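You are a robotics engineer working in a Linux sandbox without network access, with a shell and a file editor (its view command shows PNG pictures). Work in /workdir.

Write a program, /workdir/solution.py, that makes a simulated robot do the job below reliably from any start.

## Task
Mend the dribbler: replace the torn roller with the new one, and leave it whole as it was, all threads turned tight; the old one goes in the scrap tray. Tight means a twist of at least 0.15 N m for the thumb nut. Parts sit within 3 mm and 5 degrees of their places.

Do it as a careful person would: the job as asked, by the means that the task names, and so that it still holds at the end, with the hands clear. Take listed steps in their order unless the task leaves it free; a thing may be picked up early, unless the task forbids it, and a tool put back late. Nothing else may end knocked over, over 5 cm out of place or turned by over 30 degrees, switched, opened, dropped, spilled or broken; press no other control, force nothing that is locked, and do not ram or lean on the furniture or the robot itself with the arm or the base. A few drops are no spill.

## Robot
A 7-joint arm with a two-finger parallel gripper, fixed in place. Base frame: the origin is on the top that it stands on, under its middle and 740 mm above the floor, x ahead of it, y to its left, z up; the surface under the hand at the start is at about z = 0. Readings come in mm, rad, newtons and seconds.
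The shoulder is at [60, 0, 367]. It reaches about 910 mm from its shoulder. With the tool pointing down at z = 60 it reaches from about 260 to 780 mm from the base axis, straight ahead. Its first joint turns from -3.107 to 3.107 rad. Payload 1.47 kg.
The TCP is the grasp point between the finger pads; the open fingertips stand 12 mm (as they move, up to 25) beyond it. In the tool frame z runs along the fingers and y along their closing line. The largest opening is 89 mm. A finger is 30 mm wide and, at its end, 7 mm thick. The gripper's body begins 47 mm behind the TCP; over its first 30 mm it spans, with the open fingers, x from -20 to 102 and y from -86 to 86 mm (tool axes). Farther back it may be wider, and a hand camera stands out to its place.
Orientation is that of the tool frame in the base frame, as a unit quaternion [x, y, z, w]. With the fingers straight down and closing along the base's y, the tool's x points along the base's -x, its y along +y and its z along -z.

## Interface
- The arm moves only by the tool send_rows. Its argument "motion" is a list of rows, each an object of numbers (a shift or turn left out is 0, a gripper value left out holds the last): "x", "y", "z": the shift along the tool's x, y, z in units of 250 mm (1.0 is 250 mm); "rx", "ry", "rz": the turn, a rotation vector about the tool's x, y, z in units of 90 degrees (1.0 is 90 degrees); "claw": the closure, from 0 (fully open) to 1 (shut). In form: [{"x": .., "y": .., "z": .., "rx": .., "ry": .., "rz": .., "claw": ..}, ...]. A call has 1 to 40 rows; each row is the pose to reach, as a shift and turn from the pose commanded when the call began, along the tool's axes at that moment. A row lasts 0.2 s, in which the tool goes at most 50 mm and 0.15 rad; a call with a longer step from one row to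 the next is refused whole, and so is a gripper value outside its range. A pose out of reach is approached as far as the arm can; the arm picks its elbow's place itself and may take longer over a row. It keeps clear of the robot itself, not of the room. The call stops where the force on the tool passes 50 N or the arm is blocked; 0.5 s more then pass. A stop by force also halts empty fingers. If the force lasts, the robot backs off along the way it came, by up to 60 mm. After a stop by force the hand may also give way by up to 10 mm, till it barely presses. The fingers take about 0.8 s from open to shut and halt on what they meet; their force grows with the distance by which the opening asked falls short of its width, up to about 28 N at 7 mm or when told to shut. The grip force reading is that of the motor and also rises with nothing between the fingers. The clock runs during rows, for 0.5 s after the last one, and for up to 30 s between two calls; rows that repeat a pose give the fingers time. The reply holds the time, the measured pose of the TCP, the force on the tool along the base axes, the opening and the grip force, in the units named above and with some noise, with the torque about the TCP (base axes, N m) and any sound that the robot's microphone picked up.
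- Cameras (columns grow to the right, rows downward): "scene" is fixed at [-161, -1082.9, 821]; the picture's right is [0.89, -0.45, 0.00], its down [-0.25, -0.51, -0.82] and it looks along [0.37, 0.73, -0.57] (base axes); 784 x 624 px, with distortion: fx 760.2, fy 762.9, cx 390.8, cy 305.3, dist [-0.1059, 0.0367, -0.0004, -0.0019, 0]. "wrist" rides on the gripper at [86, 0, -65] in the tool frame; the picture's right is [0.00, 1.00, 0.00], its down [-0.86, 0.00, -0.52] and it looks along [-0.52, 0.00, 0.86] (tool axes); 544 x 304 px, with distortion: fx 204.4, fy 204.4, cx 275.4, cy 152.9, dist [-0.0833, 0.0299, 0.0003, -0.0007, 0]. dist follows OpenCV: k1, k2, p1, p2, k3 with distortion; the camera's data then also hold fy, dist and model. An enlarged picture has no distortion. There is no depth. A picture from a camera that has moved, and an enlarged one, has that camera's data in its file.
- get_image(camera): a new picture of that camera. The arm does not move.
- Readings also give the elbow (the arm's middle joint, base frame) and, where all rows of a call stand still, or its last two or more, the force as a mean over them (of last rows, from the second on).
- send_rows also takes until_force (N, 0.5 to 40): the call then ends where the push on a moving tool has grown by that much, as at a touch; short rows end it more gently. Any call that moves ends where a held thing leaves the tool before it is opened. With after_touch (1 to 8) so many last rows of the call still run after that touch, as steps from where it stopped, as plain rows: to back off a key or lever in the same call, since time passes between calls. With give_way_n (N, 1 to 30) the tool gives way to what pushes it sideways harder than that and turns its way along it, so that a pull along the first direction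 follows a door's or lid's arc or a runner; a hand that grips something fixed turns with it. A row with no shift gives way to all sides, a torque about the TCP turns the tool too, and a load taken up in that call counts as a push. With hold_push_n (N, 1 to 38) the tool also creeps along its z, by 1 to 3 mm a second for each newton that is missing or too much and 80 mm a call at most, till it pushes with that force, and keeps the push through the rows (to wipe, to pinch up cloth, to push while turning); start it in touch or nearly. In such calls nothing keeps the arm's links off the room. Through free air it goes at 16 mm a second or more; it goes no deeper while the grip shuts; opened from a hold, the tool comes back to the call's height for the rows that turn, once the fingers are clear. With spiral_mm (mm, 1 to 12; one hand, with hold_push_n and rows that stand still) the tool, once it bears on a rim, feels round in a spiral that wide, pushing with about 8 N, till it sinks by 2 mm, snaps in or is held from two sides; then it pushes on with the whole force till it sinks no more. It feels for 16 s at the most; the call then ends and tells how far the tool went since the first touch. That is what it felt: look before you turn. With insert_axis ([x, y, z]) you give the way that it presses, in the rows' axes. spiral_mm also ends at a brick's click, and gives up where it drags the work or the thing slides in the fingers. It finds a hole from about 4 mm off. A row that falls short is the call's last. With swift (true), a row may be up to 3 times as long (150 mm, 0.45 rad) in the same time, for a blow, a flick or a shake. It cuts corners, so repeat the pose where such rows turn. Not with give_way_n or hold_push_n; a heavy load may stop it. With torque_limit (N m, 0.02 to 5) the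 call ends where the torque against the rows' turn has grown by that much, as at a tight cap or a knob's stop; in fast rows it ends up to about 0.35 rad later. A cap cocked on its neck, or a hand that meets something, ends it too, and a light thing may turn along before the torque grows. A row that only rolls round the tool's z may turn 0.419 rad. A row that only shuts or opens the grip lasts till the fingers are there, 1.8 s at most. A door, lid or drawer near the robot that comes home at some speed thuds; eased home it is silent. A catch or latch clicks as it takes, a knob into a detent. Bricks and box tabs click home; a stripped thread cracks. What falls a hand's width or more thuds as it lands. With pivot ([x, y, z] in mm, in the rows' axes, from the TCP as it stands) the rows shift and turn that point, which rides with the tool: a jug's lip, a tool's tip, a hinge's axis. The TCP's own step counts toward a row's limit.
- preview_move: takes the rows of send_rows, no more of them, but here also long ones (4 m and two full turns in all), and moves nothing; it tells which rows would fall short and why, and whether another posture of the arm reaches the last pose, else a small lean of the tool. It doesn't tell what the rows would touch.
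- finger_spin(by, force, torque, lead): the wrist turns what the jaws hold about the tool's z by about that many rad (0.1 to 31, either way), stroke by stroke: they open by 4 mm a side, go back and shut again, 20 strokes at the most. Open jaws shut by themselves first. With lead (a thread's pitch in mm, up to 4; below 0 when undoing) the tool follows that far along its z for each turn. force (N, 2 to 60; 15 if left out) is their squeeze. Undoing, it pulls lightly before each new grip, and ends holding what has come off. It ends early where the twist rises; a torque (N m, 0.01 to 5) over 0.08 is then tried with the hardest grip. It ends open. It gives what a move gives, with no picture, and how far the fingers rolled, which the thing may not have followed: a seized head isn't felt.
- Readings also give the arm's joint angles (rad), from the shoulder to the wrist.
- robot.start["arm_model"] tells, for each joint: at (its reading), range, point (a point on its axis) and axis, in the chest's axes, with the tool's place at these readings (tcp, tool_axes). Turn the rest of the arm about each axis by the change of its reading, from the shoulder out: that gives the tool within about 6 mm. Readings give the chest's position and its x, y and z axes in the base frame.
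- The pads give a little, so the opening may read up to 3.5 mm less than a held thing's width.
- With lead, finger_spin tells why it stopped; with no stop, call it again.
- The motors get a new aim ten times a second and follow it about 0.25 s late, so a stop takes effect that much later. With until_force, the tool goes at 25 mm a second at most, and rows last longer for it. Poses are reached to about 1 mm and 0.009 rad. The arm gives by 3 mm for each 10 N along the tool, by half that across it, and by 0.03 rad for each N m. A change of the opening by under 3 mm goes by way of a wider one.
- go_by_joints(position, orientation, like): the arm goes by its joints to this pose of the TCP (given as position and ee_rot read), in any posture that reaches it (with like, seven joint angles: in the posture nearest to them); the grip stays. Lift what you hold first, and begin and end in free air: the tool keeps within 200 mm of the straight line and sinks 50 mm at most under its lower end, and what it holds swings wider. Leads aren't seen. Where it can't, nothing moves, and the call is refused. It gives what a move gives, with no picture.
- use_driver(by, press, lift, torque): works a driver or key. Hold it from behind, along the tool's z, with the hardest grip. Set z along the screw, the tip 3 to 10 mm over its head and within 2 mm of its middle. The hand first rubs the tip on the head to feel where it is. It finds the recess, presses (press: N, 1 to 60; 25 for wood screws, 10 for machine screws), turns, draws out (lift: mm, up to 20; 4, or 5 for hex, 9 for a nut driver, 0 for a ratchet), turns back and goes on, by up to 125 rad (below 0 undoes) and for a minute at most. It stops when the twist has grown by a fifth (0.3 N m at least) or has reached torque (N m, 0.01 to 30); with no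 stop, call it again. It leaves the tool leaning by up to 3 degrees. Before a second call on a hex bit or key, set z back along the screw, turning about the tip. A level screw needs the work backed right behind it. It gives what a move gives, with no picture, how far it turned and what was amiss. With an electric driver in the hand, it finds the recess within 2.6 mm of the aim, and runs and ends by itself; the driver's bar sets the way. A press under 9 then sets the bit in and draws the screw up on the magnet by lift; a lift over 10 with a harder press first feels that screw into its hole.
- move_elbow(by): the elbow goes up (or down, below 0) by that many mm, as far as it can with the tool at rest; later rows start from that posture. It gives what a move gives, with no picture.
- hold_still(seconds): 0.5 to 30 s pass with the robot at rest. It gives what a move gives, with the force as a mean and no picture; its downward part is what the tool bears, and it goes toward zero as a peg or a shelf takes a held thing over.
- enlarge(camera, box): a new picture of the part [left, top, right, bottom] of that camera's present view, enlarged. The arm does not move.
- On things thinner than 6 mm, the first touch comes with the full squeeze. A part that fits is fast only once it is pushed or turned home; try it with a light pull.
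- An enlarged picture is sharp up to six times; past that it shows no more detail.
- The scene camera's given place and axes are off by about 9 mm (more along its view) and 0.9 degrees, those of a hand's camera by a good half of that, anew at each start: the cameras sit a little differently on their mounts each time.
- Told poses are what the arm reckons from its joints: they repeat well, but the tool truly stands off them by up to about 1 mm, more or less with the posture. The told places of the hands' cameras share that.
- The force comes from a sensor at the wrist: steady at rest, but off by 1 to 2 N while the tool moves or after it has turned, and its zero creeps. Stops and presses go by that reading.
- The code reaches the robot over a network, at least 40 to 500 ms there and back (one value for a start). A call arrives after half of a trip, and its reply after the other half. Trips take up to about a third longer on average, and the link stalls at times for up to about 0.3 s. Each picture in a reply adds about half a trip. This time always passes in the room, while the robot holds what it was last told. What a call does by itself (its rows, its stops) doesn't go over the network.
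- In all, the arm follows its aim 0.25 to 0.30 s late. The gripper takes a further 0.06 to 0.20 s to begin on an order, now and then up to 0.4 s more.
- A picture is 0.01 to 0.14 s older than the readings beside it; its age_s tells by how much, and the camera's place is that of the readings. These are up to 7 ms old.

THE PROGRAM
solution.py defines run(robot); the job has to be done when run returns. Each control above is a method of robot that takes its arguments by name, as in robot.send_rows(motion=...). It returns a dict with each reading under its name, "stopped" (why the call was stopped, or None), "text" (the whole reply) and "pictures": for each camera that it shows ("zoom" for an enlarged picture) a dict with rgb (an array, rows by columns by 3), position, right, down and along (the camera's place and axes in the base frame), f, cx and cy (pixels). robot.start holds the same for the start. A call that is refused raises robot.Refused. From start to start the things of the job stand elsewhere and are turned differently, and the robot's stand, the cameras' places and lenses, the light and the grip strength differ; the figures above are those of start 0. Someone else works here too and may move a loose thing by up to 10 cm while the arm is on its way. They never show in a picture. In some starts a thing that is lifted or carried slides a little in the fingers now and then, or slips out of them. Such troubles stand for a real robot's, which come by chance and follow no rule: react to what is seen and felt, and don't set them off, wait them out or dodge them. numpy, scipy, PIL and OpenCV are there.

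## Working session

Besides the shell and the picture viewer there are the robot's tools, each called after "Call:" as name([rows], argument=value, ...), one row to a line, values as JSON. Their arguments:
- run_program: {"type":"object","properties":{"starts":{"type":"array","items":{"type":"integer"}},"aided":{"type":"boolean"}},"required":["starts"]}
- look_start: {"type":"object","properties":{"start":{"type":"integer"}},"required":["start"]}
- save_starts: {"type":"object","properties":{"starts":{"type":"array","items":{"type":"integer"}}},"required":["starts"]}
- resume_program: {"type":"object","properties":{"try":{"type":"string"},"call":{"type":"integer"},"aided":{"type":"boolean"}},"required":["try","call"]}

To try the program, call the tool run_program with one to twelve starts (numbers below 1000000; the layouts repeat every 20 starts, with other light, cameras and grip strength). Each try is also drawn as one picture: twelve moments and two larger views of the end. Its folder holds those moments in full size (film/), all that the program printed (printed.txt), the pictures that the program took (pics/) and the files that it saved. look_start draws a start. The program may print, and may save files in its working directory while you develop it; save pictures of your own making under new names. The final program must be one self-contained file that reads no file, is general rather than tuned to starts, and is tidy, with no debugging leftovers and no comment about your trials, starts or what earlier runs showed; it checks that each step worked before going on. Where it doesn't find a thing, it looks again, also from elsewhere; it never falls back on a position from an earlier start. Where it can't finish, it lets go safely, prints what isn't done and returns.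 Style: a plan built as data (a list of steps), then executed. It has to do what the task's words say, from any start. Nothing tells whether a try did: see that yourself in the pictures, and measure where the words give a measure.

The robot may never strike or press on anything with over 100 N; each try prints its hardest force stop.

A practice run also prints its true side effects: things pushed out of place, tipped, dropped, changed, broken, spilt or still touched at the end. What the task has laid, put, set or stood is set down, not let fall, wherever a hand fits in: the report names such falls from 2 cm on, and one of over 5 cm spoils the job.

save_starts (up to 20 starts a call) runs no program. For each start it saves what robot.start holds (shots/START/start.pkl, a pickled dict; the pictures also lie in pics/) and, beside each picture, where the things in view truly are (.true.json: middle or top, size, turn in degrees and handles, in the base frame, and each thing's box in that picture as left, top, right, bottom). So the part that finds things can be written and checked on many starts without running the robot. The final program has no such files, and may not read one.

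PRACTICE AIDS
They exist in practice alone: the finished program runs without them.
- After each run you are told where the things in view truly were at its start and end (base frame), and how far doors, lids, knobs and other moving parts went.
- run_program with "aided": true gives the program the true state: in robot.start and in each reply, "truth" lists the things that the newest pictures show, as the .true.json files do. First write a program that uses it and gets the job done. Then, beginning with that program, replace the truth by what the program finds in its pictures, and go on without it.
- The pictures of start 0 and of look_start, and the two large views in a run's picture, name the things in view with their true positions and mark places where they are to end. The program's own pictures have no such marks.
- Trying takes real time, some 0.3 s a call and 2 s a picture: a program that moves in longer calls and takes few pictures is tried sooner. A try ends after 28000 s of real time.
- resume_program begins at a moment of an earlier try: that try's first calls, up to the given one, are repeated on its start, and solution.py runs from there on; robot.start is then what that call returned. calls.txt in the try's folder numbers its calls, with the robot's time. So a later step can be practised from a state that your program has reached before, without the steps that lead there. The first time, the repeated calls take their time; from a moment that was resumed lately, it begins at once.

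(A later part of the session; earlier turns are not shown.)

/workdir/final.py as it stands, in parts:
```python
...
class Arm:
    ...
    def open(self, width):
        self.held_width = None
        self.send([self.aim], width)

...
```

```bash
cd /workdir; cat sol_robot.py
```

```text
# ---------------------------------------------------------------- the arm

class Arm:
    """Moves the tool to poses given as position, yaw and lean, and watches what it holds."""

    FULL_OPENING = 88.9

    def __init__(self, robot):
        self.robot = robot
        self.model = {key: np.array(value) for key, value in robot.start["arm_model"].items()}
        self.chest = np.array(robot.start["chest position"]), np.array(robot.start["chest axes"]).T
        self.shoulder = (self.chest[0] + self.chest[1] @ self.model["point"][0]) * FLAT
        self.held_width = None
        self.read(robot.start)

    def read(self, reply, aim=None):
        """Take in a reply. Without an aim, the commanded pose is the measured one."""
        self.position = np.array(reply["position"], float)
        self.axes = Rotation.from_quat(reply["ee_rot"]).as_matrix()
        self.joints = np.array(reply["joint angles"])
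        self.elbow = np.array(reply["elbow"], float)
        self.opening = reply["grip_width"]
        self.twist = reply["wrist_torque"][2]
        self.aim = aim or (self.position, self.axes)
        if self.held_width and abs(self.opening - self.held_width) > 4:
            self.held_width = None
            raise Failure("the part slipped out of the fingers")

    @property
    def yaw(self):
        return bearing(self.aim[1][:, 1]) + np.pi / 2

    @property
    def lean(self):
        return np.arcsin(self.aim[1][2, 0])

    def outward(self, position):
        """The yaw that has the camera on the far side, with the wrist in mid range."""
        return bearing(position - self.shoulder)

    def radius(self, position):
        return apart(position, self.shoulder)

    def forward(self, joints):
        model = self.model
        axes = model["axis"] / np.linalg.norm(model["axis"], axis=1)[:, None]
        turn, shift = np.eye(3), np.zeros(3)
        for step, point in zip(Rotation.from_rotvec(axes * (joints - model["at"])[:, None]).as_matrix(),
                               model["point"]):
            shift, turn = shift + turn @ (point - step @ point), turn @ step
        origin, chest = self.chest
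        return origin + chest @ (turn @ model["tcp"] + shift), chest @ turn @ model["tool_axes"].T

    def posture(self, position, yaw, lean=0.0):
        """Joint angles with the elbow upright for a pose, and whether they reach it."""
        axes, (low, high) = tool_axes(yaw, lean), self.model["range"].T

        def miss(joints):
            at, facing = self.forward(joints)
            return np.r_[at - position, 200 * Rotation.from_matrix(facing @ axes.T).as_rotvec(), 3 * joints[2]]

        outward = self.outward(position)
        first = np.clip([outward, 0.3, 0, 1.7, 0, 1.2, wrap(outward - yaw)], low + 0.01, high - 0.01)
        result = least_squares(miss, first, bounds=(low, high))
        return result.x, np.linalg.norm(result.fun[:6]) < 1

    def at_ease(self, position, yaw, lean):
        """Whether a pose is reached with the elbow upright and the wrist clear of its limits."""
        joints, reached = self.posture(position, yaw, lean)
        return reached and abs(joints[2]) < 0.15 and joints[5] > 0.3 and abs(joints[6]) < 2.97

    def swing(self, position, yaw):
        """Go by the joints into the plain posture for an upright pose."""
        axes = tool_axes(yaw)
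        reply = self.robot.go_by_joints(position=position.tolist(),
                                        orientation=Rotation.from_matrix(axes).as_quat().tolist(),
                                        like=self.posture(position, yaw)[0].tolist())
        self.read(reply, None if reply["stopped"] else (position, axes))

    def right_elbow(self):
        """Raise the elbow if it has wandered aside, where it could meet a wall."""
        if abs((self.elbow - self.shoulder) @ heading(self.outward(self.position) + np.pi / 2)) > 70:
            reply = self.robot.move_elbow(by=200)
            self.read(reply, None if reply["stopped"] else self.aim)

    def send(self, poses, opening=None, **options):
        """Run through poses; tell whether a stop that the options ask for ended the call."""
        origin, axes = self.aim
        rows = []
        for position, facing in poses:
            shift = axes.T @ (position - origin) / 250
            turn = Rotation.from_matrix(axes.T @ facing).as_rotvec() / (np.pi / 2)
            rows.append(dict(zip(("x", "y", "z", "rx", "ry", "rz"), map(float, np.r_[shift, turn]))))
            if opening is not None:
                rows[-1]["claw"] = float(np.clip(1 - opening / self.FULL_OPENING, 0, 1))
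        return self.send_rows(rows, poses[-1], **options)

    def send_rows(self, rows, end, **options):
        origin = self.aim[0]
        reply = self.robot.send_rows(motion=rows, **options)
        stop, short = reply["stopped"] or "", "out of reach" in reply["text"]
        if "as far along as the tool got" in reply["text"]:
            way = (end[0] - origin) / max(np.linalg.norm(end[0] - origin), 1e-6)
            end = origin + way * (way @ (reply["position"] - origin)), end[1]
        elif stop or short or "hold_push_n" in options:
            end = None
        self.read(reply, end)
        if short:
            raise Failure("a pose is out of reach")
        if stop and not (options and ("asked" in stop or "hold_push_n" in options)):
            raise Failure(f"the arm was stopped: {stop}")
        return bool(stop)

    def route(self, position, yaw=None, lean=None, step=40.0):
        """Poses on a straight line, turning the way round that keeps the wrist within its range."""
        origin, turn = self.aim[0], 0.0
        if yaw is not None:
            outward = self.outward(origin)
            twist = self.joints[6] + wrap(outward - self.yaw - self.joints[6])
            turn = wrap(self.outward(position) - outward) + twist - wrap(self.outward(position) - yaw)
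        tip = 0.0 if lean is None else lean - self.lean
        count = int(np.ceil(max(np.linalg.norm(position - origin) / step, np.hypot(turn, tip) / 0.13, 1)))
        return [(origin + t * (position - origin), tool_axes(self.yaw + t * turn, self.lean + t * tip))
                for t in np.arange(1, count + 1) / count]

    def move(self, position, yaw=None, lean=None, opening=None, step=40.0, **options):
        poses = self.route(position, yaw, lean, step)
        size = 40 if yaw is None else 20        # keeps the turn of one call under half a round
        return any(self.send(poses[i:i + size], opening, **options) for i in range(0, len(poses), size))

    def shift(self, way, **options):
        return self.move(self.aim[0] + way, **options)

    def to_height(self, z, **options):
        return self.move(self.aim[0] * FLAT + z * UP, **options)

    def feel_to(self, z, force):
        """Go slowly to a height; tell whether something was touched on the way."""
        return self.to_height(z, step=4, until_force=force)

    def roll(self, angle, step=0.41, **options):
        """Roll about the fingers' axis; above zero is the way that tightens."""
        count = max(int(np.ceil(abs(angle) / step)), 1)
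        rows = [{"rz": float(angle * (i + 1) / count / (np.pi / 2))} for i in range(count)]
        return self.send_rows(rows, (self.aim[0], self.aim[1] @ turned(angle)), **options)

    def wind_to(self, wrist):
        self.right_elbow()
        self.roll(wrist - self.joints[6])

    def open(self, width):
        self.held_width = None
        self.send([self.aim], width)

    def rest(self):
        self.send([self.aim])

    def grip(self, width):
        self.send([self.aim], 0)
        if abs(self.opening - width) > 2.5:
            raise Failure(f"the fingers closed to {self.opening:.0f} mm instead of {width:.0f} mm")
        self.held_width = width


# ---------------------------------------------------------------- the cameras

class Eyes:
    def __init__(self, robot, arm):
        self.robot, self.arm = robot, arm
        self.lenses = robot.start["pictures"]
        self.start = arm.position, arm.axes
        self.corrections = {"wrist": np.zeros(9), "scene": np.zeros(9)}

    def look(self, camera="wrist"):
        return View(self.robot.get_image(camera=camera)["pictures"][camera], self.corrections[camera])

    def zoom(self, point, radius, camera="wrist"):
        """An enlarged picture of what lies within a radius of a point."""
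        wide = View(self.lenses[camera], self.corrections[camera])
        if camera == "wrist":
            point = self.start[0] + self.start[1] @ self.arm.axes.T @ (point - self.arm.position)
        half = wide.size / wide.size[1] * np.clip(radius * wide.scale(point), wide.size[1] / 12, wide.size[1] / 2)
        centre = np.clip(wide.project(point), half, wide.size - half)
        box = [int(round(edge)) for edge in (*(centre - half), *(centre + half))]
        return View(self.robot.enlarge(camera=camera, box=box)["pictures"]["zoom"], self.corrections[camera])

    def tie_to_arm(self, shots):
        """Find how the wrist camera's told place stands off the arm's readings, from shots at several yaws."""
        rows = np.vstack([np.c_[axes, np.eye(3, 2)] for _, _, axes in shots])
        offsets = np.concatenate([picture["position"] - position for picture, position, _ in shots])
        self.corrections["wrist"][6:8] = -np.linalg.lstsq(rows, offsets, rcond=None)[0][3:]

    def calibrate(self, pictures, dribbler):
        """Fit the wrist camera's mount and the dribbler's pose to pictures of the nut and the bush."""
        def view(picture, x):
            return View(picture, np.r_[x[:6], self.corrections["wrist"][6:]])

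        def marks(x):
            return np.array([[*x[6:8], 0]]) + [STUD * heading(x[8]) + (NUT.seat[1] + NUT.height) * UP,
                                               (PLATE.seat[1] + PLATE.height) * UP]

        def misses(x):
            out = [0.2 * x[:6] / [4, 4, 8, 0.008, 0.008, 0.008]]
            for picture, index, pixel in seen:
                camera, mark = view(picture, x), marks(x)[index]
                out.append((camera.project(mark) - pixel) / camera.scale(mark))
            return np.concatenate(out)

        x = np.r_[self.corrections["wrist"][:6], dribbler.place[:2], dribbler.yaw]
        for reach in (14, 5):
            seen = []
            for picture in pictures:
                for index, (outline, top) in enumerate(((NUT.outline, NUT.height), (BUSH, PLATE.height))):
                    found = view(picture, x).match(outline, marks(x)[index] - top * UP, reach)
                    if found.score > 0.35:
                        seen.append((picture, index, view(picture, x).project(found.place + top * UP)))
            x = least_squares(misses, x, loss="soft_l1", f_scale=0.3,
                              x_scale=[1, 1, 1, 0.005, 0.005, 0.005, 1, 1, 0.02]).x
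        agreeing = np.sum(np.linalg.norm(misses(x)[6:].reshape(-1, 2), axis=1) < 0.8)
        if agreeing < 2 * len(pictures) - len(pictures) // 3:
            raise Failure("the views of the dribbler do not agree")
        self.corrections["wrist"][:6] = x[:6]
        return Pose(np.r_[x[6:8], 0.0], x[8])


# ---------------------------------------------------------------- room on the table

class Table:
    """Heights of what stands around the dribbler, on a grid."""

    CELL, REACH = 4.0, 480.0
    LEVELS = np.arange(4.5, 280, 8)

    def __init__(self, views, dribbler):
        self.points = grid(dribbler.place, self.REACH, self.CELL)
        board = board_of(dribbler)
        self.seen, busy = np.zeros((2, *self.points.shape[:2]), bool)
        for view in views:
            shown = view.shows(self.points)
            rgb = cv2.GaussianBlur(view.sample(view.picture["rgb"], self.points), (0, 0), 0.8) + 10
            level, warmth = rgb.max(axis=2), np.log(rgb[..., 0] / rgb[..., 2])
            near = shown & (apart(self.points, dribbler.place) < 230)
            bare = near & (level < np.median(level[near]))
            other = (abs(warmth - np.median(warmth[bare])) > 0.17) | (level > 2 * np.median(level[bare]))
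            loose = view.sample(view.coloured("red") | view.coloured("blue"), self.points) > 0.3
            busy |= shown & other & ~ndimage.binary_dilation(loose, iterations=3)
            self.seen |= shown
        busy &= ~within(self.points, board, np.add(BOARD_HALF, 20))
        busy = ndimage.binary_opening(busy, iterations=1)
        busy = ndimage.binary_fill_holes(busy | ndimage.binary_closing(busy, iterations=6))
        # There may be a wall where the map ends, and where the bare table ends behind the dribbler.
        self.wall = (busy | ~self.seen) & ((self.points - board.place) @ heading(board.yaw + np.pi / 2) > 300)
        self.wall[[0, -1]] = self.wall[:, [0, -1]] = True
        # Unknown things are taken to rise from their edges; only the leaflet is tall.
        self.fixed = 1.8 * self.distances(~busy)
        leaflet = max((view.match(LEAFLET, board.place + turned(board.yaw) @ [0, 160, 0], 200,
                                  board.yaw + np.radians(np.arange(-30, 31, 2.5)), step=8) for view in views),
                      key=lambda found: found.score)
        if leaflet.score > 0.4:
            along, back, _ = np.moveaxis((self.points - leaflet.place) @ turned(leaflet.yaw), 2, 0)
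            under = (abs(along) < LEAFLET_HALF + 5) & (back > -5) & (back < LEAFLET_DEPTH + 5)
            face = LEAFLET_TOP[2] * np.minimum((back + 8) / LEAFLET_TOP[1], 1)
            self.fixed = np.maximum(np.minimum(self.fixed, 25), face * under)
        for pose, half, height in ((board, BOARD_HALF, BOARD_TOP), (board, (42, 18), NUT.seat[1] + NUT.height),
                                   (Pose(np.array([0.0, 43, 0]), 0.0), (142, 177), 102)):    # the robot's stand
            self.fixed = np.maximum(self.fixed, height * within(self.points, pose, half))

    def avoid(self, place):
        self.seen &= apart(self.points, place) > 25

    def heights(self, tray, lies):
        """The map with the tray and the loose parts in it."""
        rim = within(self.points, tray, TRAY_HALF) & ~within(self.points, tray, np.subtract(TRAY_HALF, 8))
        heights = np.maximum.reduce([self.fixed, TRAY_RIM * rim, TRAY_FLOOR * within(self.points, tray, TRAY_HALF)])
        for shape, place, yaw in lies:
            middle = Pose(place + shape.length / 2 * heading(yaw), yaw)
            covered = within(self.points, middle, ((shape.width + shape.length) / 2, shape.width / 2))
            heights = np.maximum(heights, (place[2] + shape.height) * covered)
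        return heights

    def at(self, heights, points):
        return ndimage.map_coordinates(heights, (points - self.points[0, 0])[:, :2].T / self.CELL, order=0, cval=99)

    def meets_sight(self, heights, eye, point):
        """Whether the line of sight through a point meets anything taller than the board."""
        ray = eye + np.outer((eye[2] - self.LEVELS) / (eye[2] - point[2]), point - eye)
        return np.any(self.at(heights, ray) > np.maximum(self.LEVELS, BOARD_TOP))

    def distances(self, blocked):
        return self.CELL * ndimage.distance_transform_edt(~blocked)

    def hand_room(self, heights, poses, opening):
        """For each pose of the tool, how far the hand stays from everything."""
        gap = opening / 2
        sections = ((22, -15, 15, gap + 8), (0, -15, 15, gap + 20), (-20, -20, 20, gap + 42),
                    (-47, -40, 40, gap + 42), (-47, 0, 105, 28), (-95, -85, 105, 60),
                    *((z, -60, 60, 60) for z in (-145, -195, -245, -295)))
        hand = np.array([(x, y, z) for z, back, front, side in sections
                         for x in np.linspace(back, front, 12) for y in np.linspace(-side, side, 12)])
        free = np.array([self.distances(heights > level) for level in self.LEVELS])
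        room = []
        for position, axes in poses:
            points = position + hand @ axes.T
            layers = np.maximum(np.searchsorted(self.LEVELS, points[:, 2]) - 1, 0)
            cells = (points - self.points[0, 0])[:, :2] / self.CELL
            gaps = ndimage.map_coordinates(free, [layers, *cells.T], order=1, mode="nearest")
            room.append(gaps.min() - 0.3 * np.sum(gaps < 1))
        return np.array(room)
```

```bash
cd /workdir; sed -n 1,400p sol_job.py
```

```text
# ---------------------------------------------------------------- the job

SURVEY = 400.0              # the TCP's height for wide views, well over the leaflet
HIGH = 345.0                # the TCP's height for passing the leaflet
CLEAR = 130.0               # what travels stays this high, over the dribbler
PADS = 16.0                 # from the TCP to the middle of the closed pads
FINGER_CORNER = (-15.0, 0.0, 24.5)      # in the tool frame
CAMERA = (86.0, 0.0, -65.0)  # the wrist camera in the tool frame
SLANT = 1.05                # the most that the hand can lean over the table
TURNING_TWISTS = np.outer([1.6, 1.9, 1.3, 2.2], [1, -1]).ravel()    # yaws off outward that suit that lean
TIGHTENING = (0.22, 0.27)   # N m to reach on the nut, in turn
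PROOF = 0.18                # N m that the nut must then bear, safely over the 0.15 asked

# A held part, how it lay, its place in the tool frame, its yaw less the tool's, and the tool's lean at the grip.
Hold = namedtuple("Hold", "part shape offset turn lean")


def grip_position(lie, yaw, lean):
    """The TCP's place that has the middle of the pads on a part."""
    return lie.place + (lie.shape.hang - PADS) * UP - PADS * tool_axes(yaw, lean)[:, 2]


def extent(shapes):
    """How far any of some shapes runs from its place."""
    return max(max(shape.width / 2 + shape.length, shape.height / 2) for shape in shapes)


def slant_position(lie):
    """The TCP's place that has the lower corners of the slanted fingers on the table beside a part."""
    return lie.place + lie.shape.corner_at * heading(lie.yaw) - tool_axes(lie.yaw, SLANT) @ FINGER_CORNER


class Job:
    def __init__(self, robot):
        self.arm = Arm(robot)
        self.eyes = Eyes(robot, self.arm)
        self.overviews = []
        self.sides = cycle((0.0, 0.7, -0.7))        # each new try at measuring looks from other sides
        self.regrip = False                         # the present grip is not good enough for fitting
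        self.balked = []                            # yaws at which the hand failed to get a loose part
        self.dribbler = self.table = self.tray = self.hold = None
        self.loose = {}                             # parts off the dribbler, where they were last known
        self.mounted = {NUT, PLATE, GEAR, TORN}
        self.strayed = set()                        # loose parts that may lie elsewhere, and any way up

    # ---- places

    def seat(self, part):
        along, height = part.seat
        return Lie(part, self.dribbler.place + along * heading(self.dribbler.yaw) + height * UP, self.dribbler.yaw)

    def middle(self):
        return self.dribbler.place + STUD / 2 * heading(self.dribbler.yaw)

    def along(self, pose):
        """Of the two tool yaws along a pose's direction, the one that suits the wrist."""
        return pose.yaw + np.pi * (np.cos(pose.yaw - self.arm.outward(pose.place)) < 0)

    def in_tray(self, place):
        return within(place, self.tray, np.subtract(TRAY_HALF, 5))

    def support(self, place):
        """The height of what a part would stand on at a place."""
        if within(place, board_of(self.dribbler), BOARD_HALF):
            return BOARD_TOP
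        return TRAY_FLOOR if self.in_tray(place) else 0.0

    def heights(self, without):
        return self.table.heights(self.tray, [lie for part, lie in self.loose.items() if part is not without])

    def spot_merits(self, part):
        """For each cell of the table, how well it suits for laying a part down; minus infinity if not at all."""
        table, heights = self.table, self.heights(part)
        low, tall = table.distances((heights > 3) | ~table.seen), table.distances(heights > 70)
        radius = self.arm.radius(table.points)
        merit = np.minimum(np.minimum(low / 70, tall / 120), 1) - apart(table.points, self.middle()) / 2000
        merit[(radius < 290) | (radius > 600) | (low < 45)] = -np.inf
        if np.isinf(merit.max()):
            raise Failure("there is no free place on the table")
        return merit

    def free_spot(self, part):
        """A bare place near the dribbler with room for the hand."""
        return self.table.points.reshape(-1, 3)[self.spot_merits(part).argmax()]

    def roomiest_grip(self, part, lie):
        """The tool's yaw for gripping a part, and how far off the middle it has to grip to have room."""
        outward = self.arm.outward(lie.place)
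        if lie.shape is PLATE:
            yaws = lie.yaw + np.array([0, -0.3, 0.3, np.pi, np.pi - 0.3, np.pi + 0.3])
            at_seat = yaws - lie.yaw + self.dribbler.yaw - self.arm.outward(self.dribbler.place)
            cost = 3 * abs(np.sin(yaws - lie.yaw)) / 0.3 + 100 * (abs(wrap(at_seat)) > 2.9)
        elif lie.shape.length:
            yaws, cost = lie.yaw + np.array([0, np.pi]), 0
        else:
            yaws, cost = outward + np.arange(-2.7, 2.71, 0.15), 0
        twist = abs(wrap(yaws - outward))
        cost += 3 * twist + 100 * (twist > 2.9) + 20 * sum(abs(np.sin(yaws - yaw)) < 0.25 for yaw in self.balked)
        shifts = np.array([0, -8, 8])
        poses = [(grip_position(lie, yaw, 0.0) + shift * heading(yaw), tool_axes(yaw))
                 for yaw in yaws for shift in shifts]
        room = self.table.hand_room(self.heights(part), poses, lie.shape.width + 16).reshape(len(yaws), -1)
        merit = np.minimum(room, 25) - 40 * (room < 4) - 2 * abs(shifts) - cost[:, None]
        best = np.unravel_index(merit.argmax(), merit.shape)
        return yaws[best[0]], shifts[best[1]]

    def roomiest_turn(self, part, lies):
        """Of some ways for a fallen part to lie, the best for turning it over, if the arm can do so in any."""
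        shape = lies[0].shape
        stages = [[(slant_position(lie) + rise * UP, lie.yaw, lean)
                   for rise, lean in ((0, SLANT), (shape.length, SLANT - shape.turn))] for lie in lies]
        poses = [(position, tool_axes(yaw, lean)) for pair in stages for position, yaw, lean in pair]
        heights = np.maximum(self.heights(part), HIGH * self.table.wall)
        room = self.table.hand_room(heights, poses, shape.width + 16).reshape(-1, 2).min(axis=1)
        for i in np.argsort(-np.minimum(room, 30), kind="stable")[:60]:
            if room[i] > 15 and all(self.arm.at_ease(*stage) for stage in stages[i]):
                return lies[i]
        return None

    def turning_place(self, part, shape):
        """A bare place and a yaw where a fallen part can be turned over."""
        merits, spots = self.spot_merits(part)[::5, ::5].ravel(), self.table.points[::5, ::5].reshape(-1, 3)
        merits[abs(self.arm.radius(spots) - 460) > 110] = -np.inf
        lies = [Lie(shape, spots[i], self.arm.outward(spots[i]) + twist) for i in np.argsort(-merits)[:250]
                for twist in TURNING_TWISTS if np.isfinite(merits[i])]
        lie = lies and self.roomiest_turn(part, lies)
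        if not lie:
            raise Failure(f"there is no room to turn the {part.name} over")
        return lie

    def lean_for(self, position, yaw):
        """The least lean that reaches a position and the air over it."""
        beyond = position + 12 * heading(self.arm.outward(position))
        for lean in (0.0, 0.25, 0.5, 0.75):
            if all(self.arm.posture(beyond + rise * UP, yaw, lean)[1] for rise in (0, CLEAR)):
                return lean
        raise Failure("the part is out of reach")

    # ---- moving about

    def clear_height(self):
        return CLEAR + (self.hold.shape.hang if self.hold else 25)

    def travel(self, position, yaw, lean=0.0, opening=None):
        """Go over everything to above a position."""
        arm = self.arm
        height = self.clear_height()
        if arm.aim[0][2] < height - 1:
            arm.to_height(height)
        arm.right_elbow()
        goal = position * FLAT + max(height, position[2]) * UP
        if self.table and self.table.hand_room(self.table.fixed, arm.route(goal, yaw, lean), 40).min() < 25:
            arm.to_height(HIGH)
            arm.move(goal * FLAT + HIGH * UP, yaw, lean)
        arm.move(goal, yaw, lean, opening)

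    def view_from_above(self, place, height, twist=0.0):
        """Bring the wrist camera high over a place, as far as the arm easily reaches."""
        arm, outward = self.arm, self.arm.outward(place)
        radius = np.clip(arm.radius(place), 330, 600)
        lean = np.clip((arm.radius(place) - radius) / 400, -0.35, 0.5) * np.cos(twist)
        self.travel(arm.shoulder + radius * heading(outward) + height * UP, outward + twist, lean)
        return self.eyes.look()

    # ---- finding things

    def find_dribbler(self):
        arm = self.arm
        arm.to_height(SURVEY)
        for camera, twist in (("scene", None), ("wrist", None), ("wrist", 0.0), ("scene", None),
                              ("wrist", 1.6), ("wrist", -1.6)):
            if twist is not None:
                arm.swing(arm.aim[0], arm.outward(arm.position) + twist)
            view = self.eyes.look(camera)
            for guess in view.spot(BOARD, "red", 108, arm.shoulder, 750, 5, ALL_ROUND, 8):
                board = guess.place + BOARD[None, :, :3] * [0.8, 0.8, 1] @ turned(guess.yaw).T
                if guess.score < 0.4 or view.share("red", board) > 0.3:
                    continue
                self.dribbler = self.confirm_dribbler(guess.place, camera)
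                if self.dribbler:
                    return
        raise Failure("the dribbler is not in sight")

    def confirm_dribbler(self, stud, camera):
        """The dribbler's pose, if a close picture shows the nut there and the bush beside it."""
        view = self.eyes.zoom(stud + 105 * UP, 75, camera)
        nut = view.match(NUT.outline, stud * FLAT + NUT.seat[1] * UP, 20)
        places = grid(nut.place * FLAT + PLATE.seat[1] * UP, STUD + 5, 0.8)
        places = places[abs(apart(places, nut.place) - STUD) < 5]
        for bush in view.guesses(BUSH, places, [0.0], 0.45 * view.scale(nut.place), 1):
            if min(nut.score, bush.score) > 0.35 and nut.score + bush.score > 0.85:
                return Pose(bush.place * FLAT, bearing(nut.place - bush.place))
        return None

    def measure_dribbler(self):
        """View the dribbler from all sides, which also shows how the wrist camera truly sits."""
        arm, eyes, side = self.arm, self.eyes, next(self.sides)
        over, outward = self.middle() + SURVEY * UP, arm.outward(self.middle())
        arm.to_height(SURVEY)
        arm.swing(over, outward)
        self.overviews = [eyes.look()]
        arm.move(over, outward, 0.5)
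        self.overviews.append(eyes.look())
        for twist in (side, 1.6 + side, -1.6 + side):
            arm.move(over, outward + twist, 0.0)
            guesses = eyes.look().spot(BOARD, "red", 108, self.seat(NUT).place * FLAT, 70, 3,
                                       self.dribbler.yaw + np.radians(np.arange(-24, 25, 4)))
            seen = guesses and self.confirm_dribbler(guesses[0].place, "wrist")
            if seen:
                break
        else:
            raise Failure("the dribbler is not under the hand")
        self.dribbler = seen
        middle, outward, shots = self.middle(), arm.outward(self.middle()) + side, []
        for height, twist, radius in ((260, 0, 58), (170, 2.0, 46), (170, 0, 46), (170, -2.0, 46)):
            arm.move(middle + height * UP - 10 * heading(outward + twist), outward + twist, 0.0, opening=50)
            arm.rest()
            shots.append((eyes.zoom(self.middle() + 108 * UP, radius).picture, arm.position, arm.axes))
            if len(shots) == 1:
                self.dribbler = eyes.calibrate([shots[0][0]], self.dribbler)
        eyes.tie_to_arm(shots)
        self.dribbler = eyes.calibrate([shot[0] for shot in shots], self.dribbler)

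    def survey(self):
        """Map the table, and find the tray and the new roller before anything is undone."""
        views = [View(view.picture, self.eyes.corrections["wrist"]) for view in self.overviews]
        self.table = Table(views, self.dribbler)
        self.find_tray(self.middle(), views)
        roller = self.search_part(NEW, [NEW], self.middle())
        if not roller:
            raise Failure("the new roller is not in sight")
        self.loose[NEW] = roller

    def search(self, finder, around, views=(), side=0.0):
        """Try a finder on the given views, then on new ones from several places; None if it finds nothing."""
        def more():
            for view in views:
                yield view, "wrist"
            yield self.view_from_above(around, 300, side), "wrist"
            yield self.eyes.look("scene"), "scene"
            for twist in (1.7, -1.7):
                yield self.view_from_above(around, SURVEY, twist), "wrist"
                yield self.eyes.look("scene"), "scene"

        return next(filter(None, (finder(view, camera) for view, camera in more())), None)

    def find_tray(self, around, views=()):
        tray = self.search(self.tray_in, around, views)
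        if not tray:
            raise Failure("the scrap tray is not in sight")
        self.tray = tray

    def tray_in(self, view, camera):
        for guess in view.spot(TRAY, "red", 10, self.middle(), 480, 5, ALL_ROUND[:30], 3):
            floor = guess.place + grid(10 * UP, 40, 8) @ turned(guess.yaw).T
            if guess.score > 0.35 and view.share("red", floor) > 0.6:
                tray = view.match(TRAY, guess.place, 6, guess.yaw + np.radians([-4, 0, 4]), step=2)
                if tray.score > 0.7:
                    return tray
        return None

    def search_part(self, part, shapes, around, ruled_out=()):
        """Check the likeliest places of a part in close pictures."""
        def finder(view, camera):
            for place in self.likely_places(view, part, shapes, around)[:8]:
                close = self.eyes.zoom(place + part.height / 2 * UP, extent(shapes) + 16, camera)
                lie = close.identify(shapes, place, 16)
                if lie and all(apart(lie.place, other) > 20 for other in ruled_out):
                    return lie
            return None

        return self.search(finder, around, side=next(self.sides) if ruled_out else 0.0)

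    def likely_places(self, view, part, shapes, around):
        """Guesses from a wide view, the best first. One that may be part of something else counts for less."""
        heights, areas, ranked, places = self.heights(part), view.patch_sizes(part.colour), [], []
        for shape in shapes:
            for guess in view.spot(shape.outline[::2], part.colour, shape.height, around * FLAT, 470, 2.5,
                                   ALL_ROUND[::2] if shape.length else [0.0], 30,
                                   lambda spots: self.table.at(heights, spots) < 25):
                top = guess.place + shape.height * UP
                for level in (BOARD_TOP, TRAY_FLOOR, 0.0):
                    place = guess.place + (top - view.position) * level / (top - view.position)[2]
                    if self.support(place) == level:
                        break
                span = np.sqrt(view.sample(areas, top[None, None]).item()) - 4
                too_large = part.colour != "pale" and span > 3 * extent(shapes) * view.scale(top)
                doubt = (self.table.meets_sight(heights, view.position, top) + too_large + (level > 0) / 2
                         + within(place, self.tray, np.add(TRAY_HALF, 20)) / 2)
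                ranked.append((guess.score - 0.4 * doubt, place))
        for _, place in sorted(ranked, key=lambda pair: -pair[0]):
            if all(apart(place, other) > 14 for other in places):
                places.append(place)
        return places

    def sight(self, lie, reach, camera="wrist"):
        """How a part lies in a close picture, if that is within reach of how it is thought to."""
        shape, place, yaw = lie
        middle = place + shape.length / 2 * heading(yaw) + shape.height * UP
        view = self.eyes.zoom(middle, (shape.width + shape.length) / 2 + reach + 4, camera)
        found = view.match(shape.outline, place, reach, yaw + shape.yaws(12))
        return Lie(shape, found.place, found.yaw) if found.score > shape.clarity else None

    def look_round(self, place, radius):
        """Close views of a place from three sides."""
        arm, outward = self.arm, self.arm.outward(place)
        over, yaws = arm.shoulder + np.clip(arm.radius(place), 270, 680) * heading(outward), outward + np.array([2, 0, -2])
        for height in (CLEAR + 25, 210, 280, HIGH):
            poses = [(over + height * UP, tool_axes(yaw)) for yaw in yaws]
            if self.table.hand_room(self.table.fixed, poses, 60).min() > 25:
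                break
        views = []
        for yaw in yaws:
            self.travel(over + height * UP, yaw, 0.0, 60)
            views.append(self.eyes.zoom(place + 10 * UP, radius))
        return Views(views)

    def examine(self, part):
        """Find a strayed part, and see from close by which way up it lies."""
        shapes, around, ruled_out = [part, *FALLEN[part]], self.loose[part].place, []
        for _ in range(6):
            place = self.loose[part].place
            lie = self.look_round(place, extent(shapes) + 24).identify(shapes, place, 20)
            if not lie:
                ruled_out.append(place)
                lie = self.search_part(part, shapes, around, ruled_out[1:])
                if not lie:
                    break
            elif self.support(lie.place) == lie.place[2]:
                self.loose[part] = lie
                self.strayed.remove(part)
                return
            self.lose(part, lie.place)
        self.lose(part, around)
        self.mounted.add(part)      # what is not on the table may have slid back down its pin
        raise Failure(f"the {part.name} is not in sight")

    # ---- taking and leaving parts

    def approach(self, part):
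        """Come down to just over a loose part, following it by sight; returns where to grip it, unless it is gone."""
        arm, lie = self.arm, self.loose[part]
        shape, outward = lie.shape, arm.outward(lie.place)
        lean = 0.0 if shape.length else self.lean_for(lie.place + shape.hang * UP, outward)
        yaw, shift = (outward, 0) if lean else self.roomiest_grip(part, lie)
        self.travel(grip_position(lie, yaw, lean), yaw, lean, shape.width + 16)
        for reach in (25, 6):
            found = self.sight(self.loose[part], reach)
            self.loose[part] = found or lie
            if not found or apart(found.place, lie.place) > 12:
                self.strayed.add(part)
                return None
            position = grip_position(found, yaw + found.yaw - lie.yaw, lean) + shift * heading(yaw)
            arm.move(position * FLAT + (lie.place[2] + shape.height + 42) * UP, yaw + found.yaw - lie.yaw)
        return position

    def close_on(self, shape, level):
        if self.arm.feel_to(level, 8) and self.arm.position[2] > level + 3:
            raise Failure(f"the fingers met something on their way down to the {shape.name}")
        self.arm.grip(shape.width)

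    def take_mounted(self, part):
        seat = self.seat(part)
        position = grip_position(seat, seat.yaw, 0.0)
        self.travel(position, self.along(seat), 0.0, part.width + 16)
        self.arm.to_height(seat.place[2] + part.height + 36)
        try:
            self.close_on(part, position[2])
        except Failure:
            self.mounted.remove(part)       # what is not on its pin is on the table
            self.lose(part, seat.place)
            raise
        self.lift(part, seat)

    def take_loose(self, part):
        """Lift a loose part. One that has fallen over is stood up first, in a freer place if need be."""
        for _ in range(9):
            if part in self.strayed:
                self.examine(part)
            lie = self.loose[part]
            if lie.shape is not part and not self.balked and self.turn_over(part):
                continue
            position = self.approach(part)
            if position is None:
                continue
            self.strayed.add(part)
            self.balked.append(self.arm.yaw)
            self.close_on(lie.shape, position[2])
            self.lift(part, self.sight(self.loose[part], 4) or self.loose[part])
            if lie.shape is part:
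                return
            _, spot, yaw = self.turning_place(part, lie.shape)
            self.set_down(spot, yaw - (self.hold.turn if lie.shape.length else 0))
            self.strayed.add(part)
        raise Failure(f"the {part.name} cannot be got upright in the fingers")

    def take(self, part):
        """Grip a part, on the dribbler or off it, and lift it clear."""
```

```bash
cd /workdir; sed -n 401,760p sol_job.py
```

```text
        if self.hold:
            return
        if part in self.mounted:
            self.take_mounted(part)
        else:
            self.take_loose(part)

    def lose(self, part, place):
        self.loose[part] = Lie(part, place * FLAT + self.support(place) * UP, 0.0)
        self.strayed.add(part)

    def lift(self, part, lie):
        arm = self.arm
        self.hold = Hold(part, lie.shape, arm.axes.T @ (lie.place - arm.position), lie.yaw - arm.yaw, arm.lean)
        self.regrip, self.balked = arm.lean > 0.1 or apart(lie.place, arm.position) > 5, []
        if part in self.mounted:
            if arm.to_height(PIN_TOP + 4 + part.hang, step=5, until_force=15):
                self.hold = None
                raise Failure(f"the {part.name} does not come off")
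            self.mounted.remove(part)
        self.loose.pop(part, None)
        self.strayed.discard(part)
        arm.to_height(self.clear_height())

    def turn_over(self, part):
        """Grip a fallen part aslant, tip the hand the other way and set it down; tell whether there was room."""
        shape, place, yaw = self.loose[part]
        yaws = [yaw] if shape.length else self.arm.outward(place) + TURNING_TWISTS
        lies = [Lie(shape, place, yaw) for yaw in yaws]
        if part in (TORN, NEW):     # a roller's ends are alike
            lies.append(Lie(shape, place + 20 * heading(yaw), yaw + np.pi))
        lie = place[2] == 0 and self.roomiest_turn(part, lies)
        if lie:
            self.lose(part, lie.place - (0 if part is PLATE else 30) * heading(lie.yaw))
            self.balked = [lie.yaw]
            self.tip(lie)
            self.balked = []
        return bool(lie)

    def tip(self, lie):
        arm, shape, position = self.arm, lie.shape, slant_position(lie)
        self.travel(position, lie.yaw, 0.0, shape.width + 16)
        try:
            arm.move(arm.aim[0], lean=SLANT)
            arm.to_height(position[2] + shape.height + 10)
            if arm.feel_to(position[2] - 5, 4) and arm.position[2] > position[2] + 5:
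                raise Failure(f"the slanted hand met something over the {shape.name}")
            arm.shift(1.5 * UP)
            arm.grip(shape.width)
            arm.to_height(55 + shape.length)
            arm.move(arm.aim[0], lean=SLANT - shape.turn)
        finally:
            if arm.held_width:
                arm.feel_to(15, 4)
            arm.open(shape.width + 16)
            arm.to_height(self.clear_height())
            arm.move(arm.aim[0], lean=0.0)

    def tool_for(self, place):
        """Where the tool, turned as it is now, has the held part's foot at a place."""
        return place - self.arm.aim[1] @ self.hold.offset

    def set_down(self, place, yaw, tilt=0.0):
        """Stand the held part on what is at a place, and let go."""
        arm, (part, shape, offset, turn, lean) = self.arm, self.hold
        self.travel(place - tool_axes(yaw, lean + tilt) @ offset, yaw, lean + tilt)
        level = self.tool_for(place)[2]
        slide = max(shape.height - shape.hang + FINGER_CORNER[2] - 1, 12)    # the most that it can have sunk
        arm.to_height(level + 35)
        if not arm.feel_to(place[2] + 15, 4) or arm.position[2] > level + slide:
            self.table.avoid(place)
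            raise Failure(f"the {part.name} did not come to rest at the expected height")
        self.loose[part] = Lie(shape, place, arm.yaw + turn)
        self.hold = None
        arm.open(shape.width + 16)
        arm.to_height(place[2] + shape.height + 50)

    def park(self, part):
        """Take a part and stand it on a free place."""
        self.take(part)
        spot, (_, shape, _, turn, lean) = self.free_spot(part), self.hold
        if shape.length:
            yaw = self.along(Pose(spot, self.dribbler.yaw))
            spot = spot - shape.length / 2 * heading(yaw + turn)
        else:
            yaw = self.arm.outward(spot) if lean > 0.1 else self.roomiest_grip(part, Lie(shape, spot, 0.0))[0]
        self.set_down(spot, yaw)
        found = self.sight(self.loose[part], 16)
        if not found:
            self.strayed.add(part)
            raise Failure(f"the {part.name} is not standing where it was put")
        self.loose[part] = found

    def scrap(self, part):
        """Set a part down in the tray."""
        arm = self.arm
        if part in self.strayed and part not in self.mounted:
            self.examine(part)
            if self.in_tray(self.loose[part].place):
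                return
        self.take(part)
        self.find_tray(self.tray.place)
        outward = arm.outward(self.tray.place)
        radius = arm.radius(self.tray.place)
        spot = self.tray.place + np.clip(np.clip(radius, 280, 640) - radius, -34, 34) * heading(outward)
        self.set_down(spot + TRAY_FLOOR * UP, outward, -0.11 if arm.radius(spot) < 260 else 0.0)
        self.find_tray(self.tray.place)
        if not self.in_tray(spot):
            self.strayed.add(part)
            raise Failure(f"the tray is no longer around the place of the {part.name}")

    # ---- fitting parts

    def check_hold(self):
        """See whether the held part is still square in the fingers, and note how far it has slid and turned."""
        arm, (part, _, offset, turn, _) = self.arm, self.hold
        arm.rest()
        found = self.sight(Lie(part, arm.position + arm.axes @ offset, arm.yaw + turn), 10)
        if not found:
            return False
        ahead, aside, _ = arm.axes.T @ (found.place - arm.position) - offset
        # Seen from the camera's side, a part that has sunk looks shifted toward that side.
        slide = ahead * (CAMERA[2] + part.height - offset[2]) / (offset[0] + ahead - CAMERA[0]) if ahead > 1.2 else 0
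        self.hold = self.hold._replace(offset=offset + [0, 0, slide], turn=found.yaw - arm.yaw)
        return -1.5 < ahead < 7 and abs(aside) < 1.5

    def hold_over(self, seat, yaw):
        hand = seat.yaw - self.hold.turn if seat.shape.length else self.along(seat) if yaw is None else yaw
        self.travel(seat.place - tool_axes(hand) @ self.hold.offset, hand)

    def bring(self, part, yaw=None):
        """Hold a part over its seat, square in the fingers."""
        for _ in range(3):
            self.take(part)
            if self.hold.shape is part and not self.regrip:
                self.hold_over(self.seat(part), yaw)
                if self.check_hold():
                    self.hold_over(self.seat(part), yaw)
                    return
            self.park(part)
            self.strayed.add(part)
        raise Failure(f"the {part.name} does not stay square in the fingers")

    def seek_bore(self, level, force):
        self.arm.send([self.arm.aim] * 3, hold_push_n=8, spiral_mm=4)
        self.arm.move(self.arm.aim[0], lean=0.0)        # the spiral leaves the tool leaning a little
        self.arm.feel_to(level - 5, force)

    def lower_on_pin(self, part, foot, force):
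        """Lower the held part over its pin until its foot is at a height, feeling for the bore if need be."""
        arm = self.arm
        level = self.tool_for(foot * UP)[2]
        arm.to_height(self.tool_for((PIN_TOP + 7) * UP)[2])
        arm.feel_to(level - 5, force)
        for slack in (1.7, 3.0):
            if arm.position[2] > level + slack:
                self.seek_bore(level, force)
        if not -3.5 < arm.position[2] - level < 3.0:
            self.regrip = True
            raise Failure(f"the {part.name} does not go home")

    def fit(self, part):
        """Put a part on its seat and push it home."""
        self.bring(part)
        self.lower_on_pin(part, part.seat[1], 8)
        self.hold = None
        self.mounted.add(part)
        self.arm.open(part.width + 16)
        self.arm.to_height(CLEAR + 25)

    # ---- the thread

    def comes_free(self):
        """Try the gripped nut with a light pull."""
        arm = self.arm
        height = arm.aim[0][2]
        arm.to_height(height + 3)
        if arm.position[2] > height + 1.8:
            return True
        arm.to_height(height)
        return False

    def unscrew(self):
        arm, seat = self.arm, self.seat(NUT)
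        if NUT not in self.mounted:
            return
        self.travel(seat.place, arm.outward(seat.place) - 2.3, 0.0, NUT.width + 12)
        arm.wind_to(2.3)
        level = seat.place[2] + NUT.hang
        if arm.feel_to(level, 8) and arm.position[2] > level + 3:
            raise Failure("the fingers met something on their way down to the nut")
        for stroke in range(14):
            arm.grip(NUT.width)
            arm.shift(UP)
            arm.roll(-4.6)
            risen = min((stroke + 1) * PITCH * 4.6 / (2 * np.pi), THREAD + 0.5)
            arm.move(seat.place + (NUT.hang + risen) * UP)
            if self.comes_free():
                self.lift(NUT, Lie(NUT, seat.place * FLAT + (arm.position[2] - NUT.hang) * UP, arm.yaw))
                return
            arm.open(NUT.width + 10)
            arm.wind_to(2.3)
        raise Failure("the nut does not come off")

    def start_nut(self):
        """Set the nut on the stud and turn it until the thread holds it."""
        arm, seat = self.arm, self.seat(NUT)
        self.bring(NUT, arm.outward(seat.place) + 2.2)
        self.lower_on_pin(NUT, seat.place[2] + THREAD, 5)
        for _ in range(3):
            arm.to_height(arm.position[2] - 1.5)
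            arm.roll(2.2 - arm.joints[6], torque_limit=0.1)
            arm.to_height(arm.position[2])
            if not self.comes_free():
                self.hold = None
                self.mounted.add(NUT)
                arm.open(NUT.width + 10)
                return
            arm.wind_to(-2.2)
            arm.feel_to(arm.position[2] - 8, 5)
            self.seek_bore(arm.position[2], 5)
        self.regrip = True
        raise Failure("the thread does not take the nut")

    def regrip_nut(self, risen, wrist):
        arm, seat = self.arm, self.seat(NUT)
        if apart(arm.position, seat.place) > 5 or arm.position[2] > CLEAR + 10:
            self.travel(seat.place, arm.outward(seat.place) - wrist, 0.0, NUT.width + 12)
        arm.wind_to(wrist)
        arm.move(seat.place + (NUT.hang + risen) * UP, lean=0.0, step=10)
        arm.grip(NUT.width)

    def run_down_nut(self):
        """Turn the nut stroke by stroke until it bears on the plate."""
        arm = self.arm
        for stroke in range(14):
            self.regrip_nut(max(THREAD - 0.56 * (stroke + 1), 0), -2.2)
            arm.shift(-0.6 * UP)
            seated = arm.roll(4.4, torque_limit=0.13)
            arm.open(NUT.width + 10)
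            if seated:
                return
        raise Failure("the nut does not come down on the plate")

    def twist_nut(self, angle, torque):
        """Turn the nut slowly with a fresh grip; tell whether the twist rose to a torque within an angle."""
        arm = self.arm
        self.regrip_nut(0, -0.4)
        stopped, loaded = arm.roll(angle, step=0.02, torque_limit=torque), arm.twist
        arm.open(NUT.width + 10)
        return stopped or loaded - arm.twist > torque

    def tighten_nut(self):
        for torque in TIGHTENING:
            self.twist_nut(0.78, torque)
        if not self.twist_nut(0.2, PROOF):
            self.run_down_nut()
            raise Failure("the nut still gave way under the twist")

    def inspect(self):
        """Draw the hand clear and see that the nut and the plate are down in their places."""
        arm = self.arm
        self.travel(self.middle() + 170 * UP, arm.outward(self.middle()) + next(self.sides), 0.0, 50)
        for part in (NUT, PLATE):
            seat = self.seat(part)
            view = self.eyes.zoom(seat.place + part.height * UP, 24)
            found = view.match(BUSH if part is PLATE else part.outline, seat.place, 8)
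            if found.score < 0.8 * part.clarity or apart(found.place, seat.place) > 1.5:
                raise Failure(f"the {part.name} is not down in its place")
        arm.to_height(CLEAR + 130)

    # ---- trouble

    def recover(self):
        """Come back to a safe state: over everything, with a free part held or with open fingers."""
        arm = self.arm
        if self.hold and not arm.held_width:
            part, self.hold = self.hold.part, None
            self.lose(part, arm.position)
            if apart(arm.position, self.seat(part).place) < 8:
                self.mounted.add(part)      # it has likely slid down its pin
        if not self.hold and arm.opening > 2:
            arm.open(max(arm.opening, 20) + 12)
        if arm.position[2] < self.clear_height():
            arm.to_height(self.clear_height(), step=15)

    def put_away(self):
        if self.hold:
            spot = self.free_spot(self.hold.part)
            self.set_down(spot, self.arm.outward(spot))

    def withdraw(self):
        if self.arm.held_width:
            self.arm.feel_to(15, 4)
        self.hold = None
        self.arm.open(max(self.arm.opening, 20) + 12)
        self.arm.to_height(max(self.arm.position[2], CLEAR + 130))


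# The steps after a vital one depend on it.
Step = namedtuple("Step", "title action parts vital", defaults=((), True))

PLAN = [
    Step("find the dribbler", Job.find_dribbler),
    Step("measure the dribbler", Job.measure_dribbler),
    Step("find the tray and the new roller", Job.survey),
    Step("unscrew the thumb nut", Job.unscrew),
    Step("lay the thumb nut aside", Job.park, [NUT]),
    Step("lay the side plate aside", Job.park, [PLATE]),
    Step("lay the drive gear aside", Job.park, [GEAR]),
    Step("take the torn roller off", Job.take, [TORN]),
    Step("put the torn roller in the scrap tray", Job.scrap, [TORN], vital=False),
    Step("fit the new roller", Job.fit, [NEW]),
    Step("fit the drive gear", Job.fit, [GEAR]),
    Step("fit the side plate", Job.fit, [PLATE]),
    Step("start the thumb nut on its thread", Job.start_nut),
    Step("run the thumb nut down", Job.run_down_nut),
    Step("tighten the thumb nut", Job.tighten_nut),
    Step("check the dribbler with the hand clear", Job.inspect),
]
TRIES = 6


def attempt(robot, title, action, *arguments):
    """Run an action and tell whether it worked."""
    try:
        action(*arguments)
    except (Failure, robot.Refused) as trouble:
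        print(f"{title}: {trouble}")
        return False
    return True


def carry_out(robot, job, step):
    """Try a step until it works. If it never does, end with the hand empty and clear."""
    for _ in range(TRIES):
        if attempt(robot, step.title, step.action, job, *step.parts):
            return True
        any(attempt(robot, "draw back", job.recover) for _ in range(2))
    any(attempt(robot, "set down what is held", job.put_away) for _ in range(TRIES))
    attempt(robot, "let go", job.withdraw)
    return False


def run(robot):
    job, undone = Job(robot), []
    for index, step in enumerate(PLAN):
        if not carry_out(robot, job, step):
            undone += PLAN[index:] if step.vital else [step]
            if step.vital:
                break
    if undone:
        print("Not done: " + "; ".join(step.title for step in undone))
    else:
        print("The dribbler is mended and the torn roller is in the scrap tray.")
```

```bash
cd /workdir; cat show.py; cat runs/029_start468/printed.txt; python3 - <<'E'
import json
L=[json.loads(l) for l in open('runs/029_start468/log.jsonl')]
for l in L:
    if l['stopped'] and 'asked' not in l['stopped']:
        print(l['n'],l['tag'],l['position'],l['stopped'][:80])
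E
```

```text
import json,sys,numpy as np
from scipy.spatial.transform import Rotation as Rot
d,a,b=sys.argv[1],sys.argv[2],sys.argv[3];names=sys.argv[4:]
L=[json.loads(l) for l in open(f'runs/{d}/log.jsonl')]
if not a.isdigit(): k=[r['n'] for r in L if a in r['tag']][0]; a,b=k,k+int(b)
for r in L:
    if int(a)<=r['n']<=int(b):
        T=' '.join(f"{t['name'].split()[0]}{[int(x) for x in t['centre']]}y{t['yaw']:.0f}t{t['tilt']}" for t in r['truth'] or [] if any(n in t['name'] for n in names) and 'centre' in t)
        tag='.'.join(r['tag'].split('.')[-3:])
        if r['position']: print(r['n'],tag[-34:],r['position'],'w',r['grip_width'],'F',np.round(r['contact_force']).astype(int).tolist(),'Tz',r['wrist_torque'][2],'j7',round(r['joint angles'][6],1),'STOP' if r['stopped'] else '',T,r['heard'] or '')
        else: print(r['n'],tag[-34:],T)

spoiled torn roller [(90, [18, -554, 10])]; put the torn roller in the scrap tray: the arm was stopped: stopped in row 7: the force on the tool passed its limit at 50 N (the readings are from after the stop); the commanded pose is now the measured one
put the torn roller in the scrap tray: the arm was stopped: stopped in row 3: the force on the tool passed its limit at 87 N (the readings are from after the stop); the commanded pose is now the measured one
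put the torn roller in the scrap tray: the arm was stopped: stopped in row 2: the force on the tool passed its limit at 50 N (the readings are from after the stop); the commanded pose is now the measured one
put the torn roller in the scrap tray: the arm was stopped: stopped in row 2: the force on the tool passed its limit at 50 N (the readings are from after the stop); the commanded pose is now the measured one
put the torn roller in the scrap tray: the arm was stopped: stopped in row 2: the force on the tool passed its limit at 50 N (the readings are from after the stop); the commanded pose is now the measured one
put the torn roller in the scrap tray: the arm was stopped: stopped in row 3: the force on the tool passed its limit at 80 N (the readings are from after the stop); the commanded pose is now the measured one

spoil new roller: the fingers closed to 0 mm instead of 20 mm
ex 1 true [90] n 217; ex 1 true [90] n 247; fit the new roller: the new roller did not come to rest at the expected height
ex 1 true [90] n 275; ex 1 true [90] n 299; ex 0 true [180] n 319; 
spoiled drive gear [(180, [-57, -507, 7])]; ex 1 true [180] n 413; ex 2 true [90] n 434; ex 2 true [90] n 457; ex 0 true [0] n 478; 
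spoiled side plate [(169, [5, -444, 5])]; ex 2 true [169] n 541; ex 2 true [169] n 566; ex 0 true [0] n 586; 
spoiled thumb nut [(180, [-27, -420, 8])]; ex 1 true [180] n 663; ex 2 true [90] n 684; ex 2 true [90] n 709; ex 0 true [0] n 730; tighten the thumb nut: the nut still gave way under the twist
tighten the thumb nut: the nut still gave way under the twist
tighten the thumb nut: the nut still gave way under the twist
tighten the thumb nut: the nut still gave way under the twist
tighten the thumb nut: the nut still gave way under the twist
tighten the thumb nut: the nut still gave way under the twist
Not done: put the torn roller in the scrap tray; tighten the thumb nut; check the dribbler with the hand clear
t 1752.7 calls 905
170 scrap._e.examine.look_round.travel [574.8, 13.5, 345.6] stopped in row 7: the force on the tool passed its limit at 50 N (the readings a
172 scrap._e.examine.look_round.travel [579.2, 17.8, 296.6] stopped in row 3: the force on the tool passed its limit at 87 N (the readings a
174 scrap._e.examine.look_round.travel [578.5, 17.9, 295.5] stopped in row 2: the force on the tool passed its limit at 50 N (the readings a
176 scrap._e.examine.look_round.travel [579.1, 17.4, 291.9] stopped in row 2: the force on the tool passed its limit at 50 N (the readings a
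178 scrap._e.examine.look_round.travel [579.1, 16.7, 288.7] stopped in row 2: the force on the tool passed its limit at 50 N (the readings a
180 scrap._e.examine.look_round.travel [582.7, 20.6, 273.3] stopped in row 3: the force on the tool passed its limit at 80 N (the readings a
```

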